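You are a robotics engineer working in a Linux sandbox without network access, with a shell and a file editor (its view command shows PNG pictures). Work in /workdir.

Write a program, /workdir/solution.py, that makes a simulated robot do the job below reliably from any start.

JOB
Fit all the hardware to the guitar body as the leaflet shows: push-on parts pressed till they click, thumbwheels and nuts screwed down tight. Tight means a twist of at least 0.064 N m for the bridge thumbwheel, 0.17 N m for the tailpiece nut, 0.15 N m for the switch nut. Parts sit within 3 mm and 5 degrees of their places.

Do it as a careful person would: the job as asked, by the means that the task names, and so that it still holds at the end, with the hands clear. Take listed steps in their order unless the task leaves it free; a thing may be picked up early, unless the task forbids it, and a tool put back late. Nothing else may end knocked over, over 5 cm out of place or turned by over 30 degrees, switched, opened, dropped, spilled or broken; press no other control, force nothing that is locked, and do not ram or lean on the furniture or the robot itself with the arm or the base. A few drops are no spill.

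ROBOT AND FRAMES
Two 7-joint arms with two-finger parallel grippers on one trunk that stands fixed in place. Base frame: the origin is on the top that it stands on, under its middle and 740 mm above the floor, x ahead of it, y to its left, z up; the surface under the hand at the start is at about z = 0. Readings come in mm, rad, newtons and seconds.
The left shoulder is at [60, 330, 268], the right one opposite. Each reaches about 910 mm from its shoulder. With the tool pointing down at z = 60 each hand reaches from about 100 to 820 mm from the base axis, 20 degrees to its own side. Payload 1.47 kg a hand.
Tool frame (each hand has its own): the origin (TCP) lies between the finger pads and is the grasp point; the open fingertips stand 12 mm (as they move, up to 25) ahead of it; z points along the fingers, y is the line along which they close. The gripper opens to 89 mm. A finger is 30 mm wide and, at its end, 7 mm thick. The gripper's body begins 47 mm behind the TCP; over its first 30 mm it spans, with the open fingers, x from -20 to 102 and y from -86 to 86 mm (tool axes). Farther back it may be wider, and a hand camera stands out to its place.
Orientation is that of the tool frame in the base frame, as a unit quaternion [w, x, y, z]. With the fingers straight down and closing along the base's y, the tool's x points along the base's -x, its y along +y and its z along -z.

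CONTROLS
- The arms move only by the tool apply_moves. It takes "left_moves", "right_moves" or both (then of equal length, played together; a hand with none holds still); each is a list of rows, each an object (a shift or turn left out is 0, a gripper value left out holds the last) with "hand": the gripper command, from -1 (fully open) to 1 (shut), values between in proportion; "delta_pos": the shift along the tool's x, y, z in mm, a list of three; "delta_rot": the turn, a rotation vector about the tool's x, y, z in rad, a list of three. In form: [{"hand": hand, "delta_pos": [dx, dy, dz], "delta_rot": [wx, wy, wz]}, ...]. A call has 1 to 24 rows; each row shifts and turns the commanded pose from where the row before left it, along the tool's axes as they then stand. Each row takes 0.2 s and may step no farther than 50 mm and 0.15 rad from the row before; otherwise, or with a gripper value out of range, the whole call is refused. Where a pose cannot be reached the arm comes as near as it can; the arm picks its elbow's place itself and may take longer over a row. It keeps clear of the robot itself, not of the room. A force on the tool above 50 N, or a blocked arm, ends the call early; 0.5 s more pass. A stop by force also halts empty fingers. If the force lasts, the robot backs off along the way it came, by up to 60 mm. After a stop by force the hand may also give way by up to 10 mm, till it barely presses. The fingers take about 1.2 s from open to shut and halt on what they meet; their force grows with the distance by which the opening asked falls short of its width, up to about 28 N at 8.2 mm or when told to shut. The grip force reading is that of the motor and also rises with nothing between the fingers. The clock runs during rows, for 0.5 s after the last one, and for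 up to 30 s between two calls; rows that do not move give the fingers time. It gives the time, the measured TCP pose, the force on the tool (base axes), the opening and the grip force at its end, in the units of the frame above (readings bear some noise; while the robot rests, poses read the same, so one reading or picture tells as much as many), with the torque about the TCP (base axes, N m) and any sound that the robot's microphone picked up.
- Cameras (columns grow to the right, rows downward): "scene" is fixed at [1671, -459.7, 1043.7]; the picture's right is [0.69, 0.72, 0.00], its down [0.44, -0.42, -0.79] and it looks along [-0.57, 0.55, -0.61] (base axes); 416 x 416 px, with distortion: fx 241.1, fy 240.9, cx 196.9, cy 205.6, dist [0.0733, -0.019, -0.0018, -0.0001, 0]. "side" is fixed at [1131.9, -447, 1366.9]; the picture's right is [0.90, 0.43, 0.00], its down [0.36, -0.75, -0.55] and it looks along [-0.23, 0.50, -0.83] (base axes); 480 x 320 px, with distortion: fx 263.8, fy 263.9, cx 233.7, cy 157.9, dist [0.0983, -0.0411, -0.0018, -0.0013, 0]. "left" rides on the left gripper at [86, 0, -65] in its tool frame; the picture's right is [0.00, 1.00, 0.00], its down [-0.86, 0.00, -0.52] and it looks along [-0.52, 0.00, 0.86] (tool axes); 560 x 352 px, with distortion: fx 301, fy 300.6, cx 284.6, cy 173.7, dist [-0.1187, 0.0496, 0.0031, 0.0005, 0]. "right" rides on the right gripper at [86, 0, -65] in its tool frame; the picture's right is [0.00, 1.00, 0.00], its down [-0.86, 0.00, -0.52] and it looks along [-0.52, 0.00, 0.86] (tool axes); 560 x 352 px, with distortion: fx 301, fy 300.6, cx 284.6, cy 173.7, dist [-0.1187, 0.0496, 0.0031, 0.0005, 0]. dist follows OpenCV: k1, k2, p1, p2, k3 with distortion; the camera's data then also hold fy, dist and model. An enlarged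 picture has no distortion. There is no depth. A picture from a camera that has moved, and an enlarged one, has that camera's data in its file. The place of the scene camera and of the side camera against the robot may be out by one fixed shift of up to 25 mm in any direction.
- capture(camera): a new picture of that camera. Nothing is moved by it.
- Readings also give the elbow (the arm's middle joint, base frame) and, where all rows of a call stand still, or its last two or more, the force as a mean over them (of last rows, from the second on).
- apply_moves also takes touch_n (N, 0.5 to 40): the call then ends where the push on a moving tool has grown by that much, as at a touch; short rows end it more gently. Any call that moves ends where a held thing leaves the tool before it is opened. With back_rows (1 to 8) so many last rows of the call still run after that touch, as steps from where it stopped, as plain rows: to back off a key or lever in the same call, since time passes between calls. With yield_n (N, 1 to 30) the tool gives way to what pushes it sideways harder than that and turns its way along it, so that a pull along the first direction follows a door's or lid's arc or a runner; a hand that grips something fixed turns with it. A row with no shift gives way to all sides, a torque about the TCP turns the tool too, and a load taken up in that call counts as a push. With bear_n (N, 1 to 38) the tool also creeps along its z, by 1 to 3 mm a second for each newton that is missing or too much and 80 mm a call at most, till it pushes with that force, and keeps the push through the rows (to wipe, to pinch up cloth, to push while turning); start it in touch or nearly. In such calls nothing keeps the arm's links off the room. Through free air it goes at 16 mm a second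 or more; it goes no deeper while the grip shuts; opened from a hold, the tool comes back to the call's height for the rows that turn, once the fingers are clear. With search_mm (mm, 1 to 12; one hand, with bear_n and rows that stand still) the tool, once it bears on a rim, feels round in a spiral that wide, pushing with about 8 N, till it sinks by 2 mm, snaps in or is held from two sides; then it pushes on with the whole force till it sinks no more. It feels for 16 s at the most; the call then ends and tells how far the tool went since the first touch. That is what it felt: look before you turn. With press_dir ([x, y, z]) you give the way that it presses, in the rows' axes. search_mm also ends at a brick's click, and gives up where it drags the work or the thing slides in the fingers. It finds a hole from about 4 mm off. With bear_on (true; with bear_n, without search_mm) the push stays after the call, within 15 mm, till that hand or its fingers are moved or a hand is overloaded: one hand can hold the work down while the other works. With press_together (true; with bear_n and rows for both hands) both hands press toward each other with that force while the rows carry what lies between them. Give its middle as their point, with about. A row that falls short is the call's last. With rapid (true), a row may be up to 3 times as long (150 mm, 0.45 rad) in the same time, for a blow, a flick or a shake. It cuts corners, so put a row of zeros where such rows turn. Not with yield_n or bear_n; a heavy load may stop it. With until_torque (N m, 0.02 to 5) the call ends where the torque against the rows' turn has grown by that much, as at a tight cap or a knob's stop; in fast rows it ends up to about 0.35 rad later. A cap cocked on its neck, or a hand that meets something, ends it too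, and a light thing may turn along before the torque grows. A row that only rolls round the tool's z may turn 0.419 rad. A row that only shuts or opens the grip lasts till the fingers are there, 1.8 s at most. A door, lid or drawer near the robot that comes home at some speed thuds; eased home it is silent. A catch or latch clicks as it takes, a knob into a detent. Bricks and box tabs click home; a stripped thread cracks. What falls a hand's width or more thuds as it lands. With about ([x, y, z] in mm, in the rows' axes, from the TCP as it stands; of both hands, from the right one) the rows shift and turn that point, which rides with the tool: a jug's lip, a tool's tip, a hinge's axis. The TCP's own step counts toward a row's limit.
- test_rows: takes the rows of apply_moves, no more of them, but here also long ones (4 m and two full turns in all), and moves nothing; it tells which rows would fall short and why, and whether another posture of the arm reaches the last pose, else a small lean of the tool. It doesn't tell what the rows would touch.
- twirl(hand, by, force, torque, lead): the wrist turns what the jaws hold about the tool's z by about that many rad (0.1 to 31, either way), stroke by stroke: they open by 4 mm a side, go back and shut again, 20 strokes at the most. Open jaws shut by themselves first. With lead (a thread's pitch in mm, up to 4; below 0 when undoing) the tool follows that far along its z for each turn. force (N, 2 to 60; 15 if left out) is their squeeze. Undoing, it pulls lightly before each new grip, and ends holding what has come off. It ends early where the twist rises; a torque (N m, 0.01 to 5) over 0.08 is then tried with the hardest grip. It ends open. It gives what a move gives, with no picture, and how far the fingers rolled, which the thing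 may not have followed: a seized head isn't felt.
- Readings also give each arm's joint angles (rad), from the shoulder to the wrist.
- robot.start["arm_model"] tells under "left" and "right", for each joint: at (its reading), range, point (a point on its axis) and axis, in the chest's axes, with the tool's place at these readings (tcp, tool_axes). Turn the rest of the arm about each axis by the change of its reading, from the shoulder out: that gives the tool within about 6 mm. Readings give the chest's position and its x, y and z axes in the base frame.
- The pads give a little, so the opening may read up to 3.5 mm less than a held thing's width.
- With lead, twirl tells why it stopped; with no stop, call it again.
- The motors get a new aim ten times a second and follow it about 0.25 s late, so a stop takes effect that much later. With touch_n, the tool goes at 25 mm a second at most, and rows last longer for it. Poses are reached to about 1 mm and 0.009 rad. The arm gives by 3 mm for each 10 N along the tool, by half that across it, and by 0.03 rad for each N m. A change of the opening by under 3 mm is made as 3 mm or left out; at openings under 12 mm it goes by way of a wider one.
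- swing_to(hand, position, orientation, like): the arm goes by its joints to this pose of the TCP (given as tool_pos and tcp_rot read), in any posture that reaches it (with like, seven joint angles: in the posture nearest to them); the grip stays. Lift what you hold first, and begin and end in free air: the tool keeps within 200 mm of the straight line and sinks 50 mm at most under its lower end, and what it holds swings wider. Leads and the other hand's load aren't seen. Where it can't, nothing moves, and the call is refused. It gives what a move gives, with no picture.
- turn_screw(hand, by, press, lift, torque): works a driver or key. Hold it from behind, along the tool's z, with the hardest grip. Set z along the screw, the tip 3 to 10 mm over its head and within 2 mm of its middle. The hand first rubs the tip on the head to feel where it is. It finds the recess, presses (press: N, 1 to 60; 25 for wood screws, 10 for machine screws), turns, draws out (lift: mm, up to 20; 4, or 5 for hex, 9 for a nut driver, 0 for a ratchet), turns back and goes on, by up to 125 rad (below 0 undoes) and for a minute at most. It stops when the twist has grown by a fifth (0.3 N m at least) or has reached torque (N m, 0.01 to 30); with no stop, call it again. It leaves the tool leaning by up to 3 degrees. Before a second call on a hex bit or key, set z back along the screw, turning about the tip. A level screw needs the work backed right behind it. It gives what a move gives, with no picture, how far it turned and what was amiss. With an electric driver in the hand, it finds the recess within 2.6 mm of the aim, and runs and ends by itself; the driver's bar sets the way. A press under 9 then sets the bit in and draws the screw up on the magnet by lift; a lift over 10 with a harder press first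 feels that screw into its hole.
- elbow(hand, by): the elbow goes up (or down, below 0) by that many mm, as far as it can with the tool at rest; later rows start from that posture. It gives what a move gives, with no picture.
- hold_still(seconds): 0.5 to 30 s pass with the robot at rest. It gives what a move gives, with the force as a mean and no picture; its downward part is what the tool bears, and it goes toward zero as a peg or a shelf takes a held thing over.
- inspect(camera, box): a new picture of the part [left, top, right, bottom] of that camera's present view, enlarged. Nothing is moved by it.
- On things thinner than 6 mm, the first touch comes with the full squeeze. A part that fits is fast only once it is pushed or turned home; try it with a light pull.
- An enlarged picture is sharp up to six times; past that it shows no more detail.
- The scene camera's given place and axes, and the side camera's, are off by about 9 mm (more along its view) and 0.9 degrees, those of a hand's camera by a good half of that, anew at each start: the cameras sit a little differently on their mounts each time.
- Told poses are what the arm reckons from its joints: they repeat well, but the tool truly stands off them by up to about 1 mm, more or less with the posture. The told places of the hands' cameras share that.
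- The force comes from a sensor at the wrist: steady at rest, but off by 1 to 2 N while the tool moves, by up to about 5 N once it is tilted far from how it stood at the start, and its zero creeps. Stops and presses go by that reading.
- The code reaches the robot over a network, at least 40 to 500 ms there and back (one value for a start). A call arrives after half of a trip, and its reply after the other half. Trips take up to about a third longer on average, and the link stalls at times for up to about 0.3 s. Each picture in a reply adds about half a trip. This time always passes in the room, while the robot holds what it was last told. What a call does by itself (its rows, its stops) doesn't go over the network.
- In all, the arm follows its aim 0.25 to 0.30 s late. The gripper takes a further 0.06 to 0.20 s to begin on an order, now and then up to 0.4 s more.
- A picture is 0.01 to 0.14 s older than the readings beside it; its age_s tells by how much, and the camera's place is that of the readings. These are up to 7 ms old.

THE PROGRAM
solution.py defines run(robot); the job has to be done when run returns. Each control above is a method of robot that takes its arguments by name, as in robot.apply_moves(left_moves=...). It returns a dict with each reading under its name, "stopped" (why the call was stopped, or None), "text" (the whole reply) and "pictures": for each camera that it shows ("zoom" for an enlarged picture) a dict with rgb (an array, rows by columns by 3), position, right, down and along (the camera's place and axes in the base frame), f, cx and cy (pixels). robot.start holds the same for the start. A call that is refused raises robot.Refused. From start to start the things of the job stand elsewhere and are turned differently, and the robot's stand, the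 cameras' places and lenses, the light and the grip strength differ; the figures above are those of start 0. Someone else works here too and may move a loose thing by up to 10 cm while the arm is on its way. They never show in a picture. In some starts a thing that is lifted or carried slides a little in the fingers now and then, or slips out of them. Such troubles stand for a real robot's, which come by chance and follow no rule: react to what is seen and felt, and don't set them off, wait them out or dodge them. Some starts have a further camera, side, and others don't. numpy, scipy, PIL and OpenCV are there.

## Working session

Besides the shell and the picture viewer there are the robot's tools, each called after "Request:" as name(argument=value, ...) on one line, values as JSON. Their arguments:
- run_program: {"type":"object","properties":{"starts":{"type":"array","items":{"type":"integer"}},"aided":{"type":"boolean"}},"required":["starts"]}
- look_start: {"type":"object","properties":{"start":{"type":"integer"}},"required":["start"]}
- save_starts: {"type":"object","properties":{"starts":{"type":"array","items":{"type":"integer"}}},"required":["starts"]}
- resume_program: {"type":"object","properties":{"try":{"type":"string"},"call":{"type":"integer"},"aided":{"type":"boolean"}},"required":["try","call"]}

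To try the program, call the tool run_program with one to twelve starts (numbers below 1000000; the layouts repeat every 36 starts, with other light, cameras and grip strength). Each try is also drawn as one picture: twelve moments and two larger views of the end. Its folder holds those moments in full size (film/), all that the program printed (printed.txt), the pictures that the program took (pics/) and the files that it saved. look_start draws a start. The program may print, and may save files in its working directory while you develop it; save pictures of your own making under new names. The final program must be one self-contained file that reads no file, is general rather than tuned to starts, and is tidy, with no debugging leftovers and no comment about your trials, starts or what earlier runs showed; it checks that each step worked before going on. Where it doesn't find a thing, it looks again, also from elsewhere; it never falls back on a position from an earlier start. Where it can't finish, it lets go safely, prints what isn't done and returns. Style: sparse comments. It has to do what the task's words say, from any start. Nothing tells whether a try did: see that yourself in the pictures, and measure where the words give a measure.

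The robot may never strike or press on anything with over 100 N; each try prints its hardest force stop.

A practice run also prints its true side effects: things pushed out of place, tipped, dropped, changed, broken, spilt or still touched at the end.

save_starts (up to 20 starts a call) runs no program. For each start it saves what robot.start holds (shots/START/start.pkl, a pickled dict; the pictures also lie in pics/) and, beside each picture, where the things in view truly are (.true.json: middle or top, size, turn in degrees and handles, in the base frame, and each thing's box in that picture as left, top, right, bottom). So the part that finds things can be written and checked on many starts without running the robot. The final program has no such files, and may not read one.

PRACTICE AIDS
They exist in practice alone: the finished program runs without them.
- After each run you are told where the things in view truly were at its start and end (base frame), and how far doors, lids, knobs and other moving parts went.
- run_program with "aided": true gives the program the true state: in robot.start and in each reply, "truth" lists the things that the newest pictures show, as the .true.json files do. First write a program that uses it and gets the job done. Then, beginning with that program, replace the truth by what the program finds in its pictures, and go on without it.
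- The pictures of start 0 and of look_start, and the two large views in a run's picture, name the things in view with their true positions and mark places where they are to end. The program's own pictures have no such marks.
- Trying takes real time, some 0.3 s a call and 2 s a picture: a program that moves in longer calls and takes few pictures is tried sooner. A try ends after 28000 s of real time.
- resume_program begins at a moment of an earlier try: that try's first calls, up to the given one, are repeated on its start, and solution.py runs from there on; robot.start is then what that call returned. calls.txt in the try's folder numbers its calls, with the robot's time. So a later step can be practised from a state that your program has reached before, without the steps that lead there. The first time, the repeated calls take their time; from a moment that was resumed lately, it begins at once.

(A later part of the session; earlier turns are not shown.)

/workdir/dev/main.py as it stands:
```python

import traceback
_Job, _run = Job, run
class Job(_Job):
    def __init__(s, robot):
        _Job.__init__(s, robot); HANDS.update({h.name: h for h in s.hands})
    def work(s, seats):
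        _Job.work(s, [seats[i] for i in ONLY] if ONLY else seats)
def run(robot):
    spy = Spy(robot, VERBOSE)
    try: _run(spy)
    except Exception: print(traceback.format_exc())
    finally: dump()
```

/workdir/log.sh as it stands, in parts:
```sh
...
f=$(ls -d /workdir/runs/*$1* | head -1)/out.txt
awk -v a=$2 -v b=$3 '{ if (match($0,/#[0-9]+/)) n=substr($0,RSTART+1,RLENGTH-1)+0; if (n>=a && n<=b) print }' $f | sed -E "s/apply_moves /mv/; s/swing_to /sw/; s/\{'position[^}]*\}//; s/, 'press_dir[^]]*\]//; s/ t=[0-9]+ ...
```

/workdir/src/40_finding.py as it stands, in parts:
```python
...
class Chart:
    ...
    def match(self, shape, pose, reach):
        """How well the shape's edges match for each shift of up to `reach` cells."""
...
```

Request:
run_program(starts=[0,27,40,45,50,58])

```text
start 0: the program ran to its end; ended at 1131 s after 529 calls; force stops 0; side effects: none; picture: runs/022_start0/film.png
truly, at the start (base frame, mm): guitar body middle [539.0, -35.0, 35.0], turned 93.0 degrees; saddle bridge middle [337.0, 301.0, 7.0], turned -180.0 degrees; tailpiece middle [438.0, 377.0, 15.0], turned 90.0 degrees; switch washer middle [520.0, 255.0, 19.0], turned 90.0 degrees; black pickup middle [659.0, -312.0, 22.0], turned -19.0 degrees; pickup ring middle [512.0, -319.0, 12.0], turned 87.0 degrees; cream pickup middle [613.0, -411.0, 22.0], turned 82.0 degrees; pickup ring middle [498.0, -441.0, 12.0], turned -167.0 degrees; bridge thumbwheel middle [520.0, 315.0, 12.0], turned 90.0 degrees; tailpiece nut middle [420.0, 266.0, 16.0], turned 131.0 degrees; bridge thumbwheel middle [534.0, 379.0, 12.0], turned 34.0 degrees; tailpiece nut middle [463.0, 264.0, 16.0], turned -104.0 degrees; volume knob middle [583.0, 264.0,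 17.0], turned -42.0 degrees; volume knob middle [398.0, 461.0, 9.0], turned 62.0 degrees; tone knob middle [616.0, 346.0, 17.0], turned -65.0 degrees; tone knob middle [609.0, 474.0, 9.0], turned -96.0 degrees
truly, at the end (base frame, mm): guitar body middle [534.0, -27.0, 35.0], turned 91.0 degrees; saddle bridge middle [337.0, 301.0, 7.0], turned -180.0 degrees; tailpiece middle [534.0, -151.0, 49.0], turned 90.0 degrees; switch washer middle [520.0, 255.0, 19.0], turned 90.0 degrees; black pickup middle [659.0, -312.0, 22.0], turned -19.0 degrees; pickup ring middle [512.0, -327.0, 12.0], turned 87.0 degrees; cream pickup middle [613.0, -411.0, 22.0], turned 82.0 degrees; pickup ring middle [498.0, -441.0, 12.0], turned -167.0 degrees; tailpiece nut middle [576.0, -150.0, 63.0], turned 80.0 degrees; bridge thumbwheel middle [497.0, -103.0, 47.0], turned 67.0 degrees; pickguard middle [417.0, -359.0, 20.0], turned 90.0 degrees; pickup board middle [520.0, -365.0, 9.0], turned 90.0 degrees; fittings board middle [520.0, 315.0, 12.0], turned 90.0 degrees
Trying again: the thumbwheel has turned in the fingers.
Trying again: the bridge was not gripped.
Trying again: something is in the way of the fingers at the bridge.
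Trying again: the bridge was not gripped.
Trying again: the bridge was not gripped.
Trying again: the bridge was not gripped.
Trying again: something is in the way of the fingers at the bridge.
Stopping: the bridge could not be fitted.
Not done: bridge not fitted; cream pickup not fitted; black pickup not fitted; pickup ring not fitted; pickup ring not fitted; pickguard not fitted; switch washer not fitted; switch nut not fitted; switch tip not fitted; black knob not fitted; black knob not fitted; orange knob not fitted; orange knob not fitted.

start 27: the program ran to its end; ended at 1378 s after 672 calls; force stops 0; side effects: none; picture: runs/022_start27/film.png
truly, at the start (base frame, mm): guitar body middle [530.0, -66.0, 35.0], turned 93.0 degrees; saddle bridge middle [400.0, 254.0, 16.0], turned 47.0 degrees; tailpiece middle [438.0, 327.0, 15.0], turned 90.0 degrees; switch washer middle [520.0, 205.0, 19.0], turned 90.0 degrees; black pickup middle [647.0, -359.0, 22.0], turned 15.0 degrees; pickup ring middle [542.0, -356.0, 12.0], turned 3.0 degrees; cream pickup middle [620.0, -465.0, 22.0], turned 80.0 degrees; pickup ring middle [489.0, -512.0, 11.0], turned -79.0 degrees; bridge thumbwheel middle [520.0, 265.0, 12.0], turned 90.0 degrees; tailpiece nut middle [464.0, 205.0, 16.0], turned 90.0 degrees; bridge thumbwheel middle [538.0, 216.0, 12.0], turned -119.0 degrees; tailpiece nut middle [476.0, 274.0, 16.0], turned 169.0 degrees; volume knob middle [636.0, 283.0, 17.0], turned -104.0 degrees; volume knob middle [523.0, 404.0, 9.0], turned -175.0 degrees; tone knob middle [414.0, 412.0, 9.0], turned -128.0 degrees; tone knob middle [577.0, 416.0, 9.0], turned 40.0 degrees
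truly, at the end (base frame, mm): guitar body middle [529.0, -66.0, 35.0], turned 93.0 degrees; saddle bridge middle [532.0, -142.0, 59.0], turned -87.0 degrees; tailpiece middle [534.0, -190.0, 49.0], turned -87.0 degrees; black pickup middle [524.0, 2.0, 40.0], turned 94.0 degrees; pickup ring middle [529.0, -91.0, 46.0], turned 93.0 degrees; cream pickup middle [529.0, -91.0, 40.0], turned 93.0 degrees; pickup ring middle [524.0, 2.0, 46.0], turned -87.0 degrees; bridge thumbwheel middle [495.0, -143.0, 47.0], turned 67.0 degrees; tailpiece nut middle [494.0, -192.0, 63.0], turned 113.0 degrees; tailpiece nut middle [576.0, -187.0, 63.0], turned 169.0 degrees; tone knob middle [414.0, 412.0, 9.0], turned -128.0 degrees; pickguard middle [608.0, 1.0, 52.0], turned 93.0 degrees; pickup board middle [529.0, -416.0, 9.0], turned 88.0 degrees; fittings board middle [520.0, 265.0, 12.0], turned 90.0 degrees
Trying again: something is in the way of the fingers at the cream pickup.
Stopping: no loose switch washer is to be seen.
Not done: switch washer not fitted; switch nut not fitted; switch tip not fitted; black knob not fitted; black knob not fitted; orange knob not fitted; orange knob not fitted.

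start 40: the program ran to its end; ended at 1741 s after 801 calls; force stops 0; side effects: none; picture: runs/022_start40/film.png
truly, at the start (base frame, mm): guitar body middle [519.0, 33.0, 35.0], turned 94.0 degrees; saddle bridge middle [370.0, 327.0, 14.0], turned -135.0 degrees; tailpiece middle [438.0, 427.0, 15.0], turned 90.0 degrees; switch washer middle [520.0, 305.0, 19.0], turned 90.0 degrees; black pickup middle [620.0, -262.0, 22.0], turned 114.0 degrees; pickup ring middle [512.0, -269.0, 12.0], turned 87.0 degrees; cream pickup middle [613.0, -361.0, 22.0], turned 82.0 degrees; pickup ring middle [512.0, -406.0, 12.0], turned 168.0 degrees; bridge thumbwheel middle [520.0, 365.0, 12.0], turned 90.0 degrees; tailpiece nut middle [464.0, 305.0, 16.0], turned 90.0 degrees; bridge thumbwheel middle [520.0, 423.0, 12.0], turned 90.0 degrees; tailpiece nut middle [464.0, 361.0, 16.0], turned 90.0 degrees; volume knob middle [417.0, 514.0, 9.0], turned 86.0 degrees; volume knob middle [617.0, 446.0, 17.0], turned 125.0 degrees; tone knob middle [635.0, 391.0, 17.0], turned 45.0 degrees; tone knob middle [473.0, 502.0, 9.0], turned 133.0 degrees
truly, at the end (base frame, mm): guitar body middle [518.0, 34.0, 35.0], turned 94.0 degrees; saddle bridge middle [523.0, -42.0, 59.0], turned -86.0 degrees; tailpiece middle [526.0, -90.0, 49.0], turned 94.0 degrees; switch washer middle [418.0, 155.0, 43.0], turned 139.0 degrees; black pickup middle [513.0, 101.0, 40.0], turned 94.0 degrees; pickup ring middle [513.0, 102.0, 46.0], turned 94.0 degrees; cream pickup middle [519.0, 8.0, 40.0], turned 95.0 degrees; pickup ring middle [519.0, 8.0, 46.0], turned 94.0 degrees; bridge thumbwheel middle [486.0, -44.0, 47.0], turned 0.0 degrees; tailpiece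 nut middle [485.0, -92.0, 63.0], turned 107.0 degrees; tailpiece nut middle [567.0, -86.0, 63.0], turned 43.0 degrees; volume knob middle [611.0, -59.0, 55.0], turned -86.0 degrees; volume knob middle [644.0, -29.0, 55.0], turned -18.0 degrees; tone knob middle [610.0, -117.0, 55.0], turned -22.0 degrees; tone knob middle [648.0, -89.0, 55.0], turned 126.0 degrees; switch nut middle [419.0, 156.0, 49.0], turned 97.0 degrees
Trying again: the thumbwheel was not gripped.
All the hardware is fitted.

start 45: the program ran to its end; ended at 1820 s after 732 calls; force stops 0; side effects: none; picture: runs/022_start45/film.png
truly, at the start (base frame, mm): guitar body middle [537.0, -76.0, 35.0], turned 85.0 degrees; saddle bridge middle [405.0, 378.0, 7.0], turned 85.0 degrees; tailpiece middle [430.0, 258.0, 15.0], turned 2.0 degrees; switch washer middle [520.0, 205.0, 19.0], turned 90.0 degrees; black pickup middle [613.0, -369.0, 22.0], turned 96.0 degrees; pickup ring middle [512.0, -369.0, 12.0], turned 87.0 degrees; cream pickup middle [613.0, -461.0, 22.0], turned 82.0 degrees; pickup ring middle [497.0, -506.0, 12.0], turned -77.0 degrees; bridge thumbwheel middle [473.0, 274.0, 12.0], turned 173.0 degrees; tailpiece nut middle [464.0, 205.0, 16.0], turned 90.0 degrees; bridge thumbwheel middle [520.0, 323.0, 12.0], turned 90.0 degrees; tailpiece nut middle [477.0, 337.0, 16.0], turned 1.0 degrees; volume knob middle [630.0, 205.0, 17.0], turned 90.0 degrees; volume knob middle [623.0, 401.0, 9.0], turned 9.0 degrees; tone knob middle [447.0, 427.0, 9.0], turned -58.0 degrees; tone knob middle [575.0, 205.0, 17.0], turned 90.0 degrees
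truly, at the end (base frame, mm): guitar body middle [536.0, -76.0, 35.0], turned 84.0 degrees; saddle bridge middle [528.0, -152.0, 59.0], turned 85.0 degrees; tailpiece middle [522.0, -198.0, 48.0], turned -96.0 degrees; switch washer middle [458.0, 60.0, 43.0], turned 128.0 degrees; black pickup middle [541.0, -8.0, 40.0], turned 84.0 degrees; pickup ring middle [532.0, -101.0, 46.0], turned 85.0 degrees; cream pickup middle [532.0, -101.0, 40.0], turned 84.0 degrees; pickup ring middle [541.0, -8.0, 46.0], turned -96.0 degrees; tailpiece nut middle [482.0, -195.0, 63.0], turned 85.0 degrees; volume knob middle [630.0, 205.0, 17.0], turned 90.0 degrees; volume knob middle [625.0, 405.0, 9.0], turned 9.0 degrees; switch nut middle [458.0, 61.0, 48.0], turned -57.0 degrees; switch tip middle [602.0, 370.0, 6.0], turned 88.0 degrees; pickguard middle [624.0, -22.0, 52.0], turned 84.0 degrees; pickup board middle [522.0, -415.0, 9.0], turned 90.0 degrees; fittings board middle [520.0, 265.0, 12.0], turned 90.0 degrees
Trying again: the black pickup was not gripped.
Trying again: something is in the way of the fingers at the switch tip.
Trying again: something is in the way of the fingers at the switch tip.
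Trying again: something is in the way of the fingers at the switch tip.
Trying again: something is in the way of the fingers at the switch tip.
Trying again: something is in the way of the fingers at the switch tip.
Trying again: something is in the way of the fingers at the switch tip.
Stopping: the switch tip could not be fitted.
Not done: switch tip not fitted; black knob not fitted; black knob not fitted; orange knob not fitted; orange knob not fitted.

start 50: the program ran to its end; ended at 2073 s after 965 calls; force stops 1, the hardest at 78 N; side effects: none; picture: runs/022_start50/film.png
truly, at the start (base frame, mm): guitar body middle [541.0, 25.0, 35.0], turned 88.0 degrees; saddle bridge middle [351.0, 324.0, 12.0], turned -91.0 degrees; tailpiece middle [438.0, 427.0, 15.0], turned 90.0 degrees; switch washer middle [520.0, 305.0, 19.0], turned 90.0 degrees; black pickup middle [670.0, -252.0, 20.0], turned -17.0 degrees; pickup ring middle [545.0, -267.0, 12.0], turned -21.0 degrees; cream pickup middle [613.0, -361.0, 22.0], turned 82.0 degrees; pickup ring middle [512.0, -361.0, 12.0], turned 92.0 degrees; bridge thumbwheel middle [534.0, 385.0, 12.0], turned -173.0 degrees; tailpiece nut middle [464.0, 305.0, 16.0], turned 90.0 degrees; bridge thumbwheel middle [520.0, 423.0, 12.0], turned 90.0 degrees; tailpiece nut middle [464.0, 361.0, 16.0], turned 90.0 degrees; volume knob middle [627.0, 502.0, 9.0], turned -10.0 degrees; volume knob middle [523.0, 492.0, 9.0], turned 33.0 degrees; tone knob middle [384.0, 526.0, 9.0], turned 83.0 degrees; tone knob middle [577.0, 521.0, 9.0], turned -12.0 degrees
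truly, at the end (base frame, mm): guitar body middle [539.0, 26.0, 35.0], turned 89.0 degrees; saddle bridge middle [536.0, -51.0, 59.0], turned -91.0 degrees; tailpiece middle [534.0, -98.0, 49.0], turned 89.0 degrees; switch washer middle [452.0, 157.0, 43.0], turned 112.0 degrees; black pickup middle [539.0, 93.0, 40.0], turned -91.0 degrees; pickup ring middle [537.0, 0.0, 46.0], turned -91.0 degrees; cream pickup middle [537.0, -1.0, 40.0], turned 89.0 degrees; pickup ring middle [539.0, 94.0, 46.0], turned 89.0 degrees; bridge thumbwheel middle [499.0, -49.0, 47.0], turned 176.0 degrees; tailpiece nut middle [576.0, -99.0, 63.0], turned 112.0 degrees; bridge thumbwheel middle [573.0, -51.0, 47.0], turned 57.0 degrees; tailpiece nut middle [494.0, -97.0, 63.0], turned 37.0 degrees; volume knob middle [658.0, -49.0, 55.0], turned -149.0 degrees; tone knob middle [616.0, -134.0, 55.0], turned -84.0 degrees; tone knob middle [656.0, -109.0, 55.0], turned -170.0 degrees; switch nut middle [451.0, 156.0, 48.0], turned -70.0 degrees
Trying again: the left hand was stopped on its way (stopped in row 4 (left hand): the held thing left the tool; the commanded pose is now the measured one).
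Trying again: the pickguard is not on its place.
All the hardware is fitted.

start 58: the program ran to its end; ended at 1063 s after 488 calls; force stops 1, the hardest at 50 N; side effects: none; picture: runs/022_start58/film.png
truly, at the start (base frame, mm): guitar body middle [527.0, -81.0, 35.0], turned 90.0 degrees; saddle bridge middle [359.0, 148.0, 7.0], turned -86.0 degrees; tailpiece middle [452.0, 341.0, 15.0], turned 159.0 degrees; switch washer middle [520.0, 205.0, 19.0], turned 90.0 degrees; black pickup middle [637.0, -354.0, 22.0], turned 171.0 degrees; pickup ring middle [512.0, -369.0, 12.0], turned 87.0 degrees; cream pickup middle [613.0, -461.0, 22.0], turned 82.0 degrees; pickup ring middle [513.0, -483.0, 12.0], turned -139.0 degrees; bridge thumbwheel middle [520.0, 265.0, 12.0], turned 90.0 degrees; tailpiece nut middle [464.0, 205.0, 16.0], turned 90.0 degrees; bridge thumbwheel middle [520.0, 323.0, 12.0], turned 90.0 degrees; tailpiece nut middle [464.0, 261.0, 16.0], turned 90.0 degrees; volume knob middle [608.0, 200.0, 17.0], turned -155.0 degrees; volume knob middle [510.0, 379.0, 9.0], turned -104.0 degrees; tone knob middle [634.0, 413.0, 9.0], turned -49.0 degrees; tone knob middle [581.0, 416.0, 9.0], turned 11.0 degrees
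truly, at the end (base frame, mm): guitar body middle [521.0, -83.0, 35.0], turned 88.0 degrees; saddle bridge middle [359.0, 148.0, 7.0], turned -86.0 degrees; tailpiece middle [517.0, -206.0, 49.0], turned -92.0 degrees; switch washer middle [520.0, 205.0, 19.0], turned 90.0 degrees; black pickup middle [637.0, -354.0, 22.0], turned 171.0 degrees; pickup ring middle [512.0, -369.0, 12.0], turned 87.0 degrees; cream pickup middle [613.0, -461.0, 22.0], turned 82.0 degrees; pickup ring middle [513.0, -483.0, 12.0], turned -139.0 degrees; tailpiece nut middle [475.0, -205.0, 63.0], turned -141.0 degrees; bridge thumbwheel middle [481.0, -157.0, 47.0], turned 113.0 degrees; tailpiece nut middle [557.0, -207.0, 63.0], turned 25.0 degrees; volume knob middle [608.0, 200.0, 17.0], turned -155.0 degrees; volume knob middle [510.0, 379.0, 9.0], turned -104.0 degrees; tone knob middle [634.0, 413.0, 9.0], turned -49.0 degrees; tone knob middle [581.0, 416.0, 9.0], turned 11.0 degrees; switch nut middle [624.0, 357.0, 13.0], turned -162.0 degrees
Trying again: the right hand was stopped on its way (stopped in row 4 (right hand): the held thing left the tool; the commanded pose is now the measured one).
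Trying again: the right hand was stopped on its way (stopped in row 3 (right hand): the held thing left the tool; the commanded pose is now the measured one).
Trying again: something is in the way of the fingers at the tailpiece nut.
Trying again: the bridge was not gripped.
Trying again: the bridge was not gripped.
Trying again: the bridge was not gripped.
Trying again: the bridge was not gripped.
Trying again: the bridge was not gripped.
Trying again: the bridge was not gripped.
Stopping: the bridge could not be fitted.
Not done: bridge not fitted; cream pickup not fitted; black pickup not fitted; pickup ring not fitted; pickup ring not fitted; pickguard not fitted; switch washer not fitted; switch nut not fitted; switch tip not fitted; black knob not fitted; black knob not fitted; orange knob not fitted; orange knob not fitted.
```

```bash
cd /workdir; cat > nt.sh <<'E'
#!/bin/bash
# nt.sh RUN from to [grep -v pattern]: notes only
awk -v a=$2 -v b=$3 '{ if (match($0,/#[0-9]+/)) n=substr($0,RSTART+1,RLENGTH-1)+0; if (n>=a && n<=b) print }' /workdir/runs/$1/out.txt | grep -v '^  #' | sed -E 's/array//g; s/ +/ /g; s/\[ /[/g' | grep -v "${4:-zzzz}" | cut -c1-140
E
chmod +x nt.sh; for s in 0 27 40 45 50 58; do echo "-- $s"; awk '{ if (match($0,/#[0-9]+/)) n=substr($0,RSTART+1,RLENGTH-1); if ($0 ~ /^(Trying|Stopping)/) print n, substr($0,1,70); if ($0 ~ /passed its limit/) print n, "FORCE" }' runs/022_start$s/out.txt; done
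```

```text
-- 0
206 Trying again: the thumbwheel has turned in the fingers.
455 Trying again: the bridge was not gripped.
469 Trying again: something is in the way of the fingers at the bridge.
483 Trying again: the bridge was not gripped.
497 Trying again: the bridge was not gripped.
511 Trying again: the bridge was not gripped.
525 Trying again: something is in the way of the fingers at the bridge.
527 Stopping: the bridge could not be fitted.
-- 27
369 Trying again: something is in the way of the fingers at the cream pick
671 Stopping: no loose switch washer is to be seen.
-- 40
64 Trying again: the thumbwheel was not gripped.
-- 45
424 Trying again: the black pickup was not gripped.
651 Trying again: something is in the way of the fingers at the switch tip
666 Trying again: something is in the way of the fingers at the switch tip
681 Trying again: something is in the way of the fingers at the switch tip
696 Trying again: something is in the way of the fingers at the switch tip
711 Trying again: something is in the way of the fingers at the switch tip
726 Trying again: something is in the way of the fingers at the switch tip
728 Stopping: the switch tip could not be fitted.
-- 50
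165 Trying again: the left hand was stopped on its way (stopped in row 4 (
306 FORCE
555 Trying again: the pickguard is not on its place.
-- 58
233 Trying again: the right hand was stopped on its way (stopped in row 4 
250 FORCE
294 Trying again: the right hand was stopped on its way (stopped in row 3 
306 Trying again: something is in the way of the fingers at the tailpiece 
410 Trying again: the bridge was not gripped.
425 Trying again: the bridge was not gripped.
440 Trying again: the bridge was not gripped.
454 Trying again: the bridge was not gripped.
468 Trying again: the bridge was not gripped.
482 Trying again: the bridge was not gripped.
484 Stopping: the bridge could not be fitted.
```

```bash
cd /workdir && ls && wc -l src/*.py && cat mk.sh log.sh nt.sh pic.py
```

```text
__pycache__
dev
ed.py
log.sh
mk.sh
nt.sh
pic.py
pics
runs
shots
show.py
solution.py
src
start0
tmp
  279 src/10_vision.py
  214 src/20_hand.py
  138 src/30_models.py
  215 src/40_finding.py
  530 src/50_job.py
   13 src/90_run.py
 1389 total
#!/bin/bash
# mk.sh 'python settings' [dev files]: dev build; mk.sh alone: final build
cd /workdir
if [ $# -eq 0 ]; then cat src/*.py | grep -v '^ *note(' > solution.py
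else S="$1"; shift; (cat src/*.py dev/spy.py; echo "ONLY=None; VERBOSE=True"; echo "$S"; cat dev/main.py "$@") > solution.py; fi
python3 -m py_compile solution.py
#!/bin/bash
# log.sh RUN from to : calls and notes between call numbers
f=$(ls -d /workdir/runs/*$1* | head -1)/out.txt
awk -v a=$2 -v b=$3 '{ if (match($0,/#[0-9]+/)) n=substr($0,RSTART+1,RLENGTH-1)+0; if (n>=a && n<=b) print }' $f | sed -E "s/apply_moves /mv/; s/swing_to /sw/; s/\{'position[^}]*\}//; s/, 'press_dir[^]]*\]//; s/ t=[0-9]+//; s/ Mz=[-0-9.]+//; s/ g=0\.[0-9]//; s/ e=[-0-9./]+//; s/\{'touch_n': 4\}/T/; s/array//g; s/ +/ /g; s/, /,/g" | cut -c1-200
#!/bin/bash
# nt.sh RUN from to [grep -v pattern]: notes only
awk -v a=$2 -v b=$3 '{ if (match($0,/#[0-9]+/)) n=substr($0,RSTART+1,RLENGTH-1)+0; if (n>=a && n<=b) print }' /workdir/runs/$1/out.txt | grep -v '^  #' | sed -E 's/array//g; s/ +/ /g; s/\[ /[/g' | grep -v "${4:-zzzz}" | cut -c1-140
#!/usr/bin/env python3
# pic.py RUN cols scale n n a-b ... : pictures by Spy number
exec(open('/workdir/dev/off.py').read())
run=os.path.basename(glob.glob(f'/workdir/runs/*{sys.argv[1]}*')[0]) if (os:=__import__('os')) else 0
L=load(run); sel=[]
for a in sys.argv[4:]:
    lo,hi=(map(int,a.split('-')) if '-' in a else (int(a),int(a))); sel+=[p for p in L if lo<=p['n']<=hi]
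ims=[]
for p in sel:
    im=(255*(p['rgb'][:,:,::-1]/p['white'][::-1]/255).clip(0,1)**.7).astype(np.uint8).copy() if 'white' in p else p['rgb'][:,:,::-1].copy()
    im=cv2.resize(im,(560,352)); cv2.putText(im,str(p['n']),(3,22),0,.8,(0,255,255),2); ims.append(im)
mont(ims,'/workdir/tmp/a.png',int(sys.argv[2]),float(sys.argv[3]))
```

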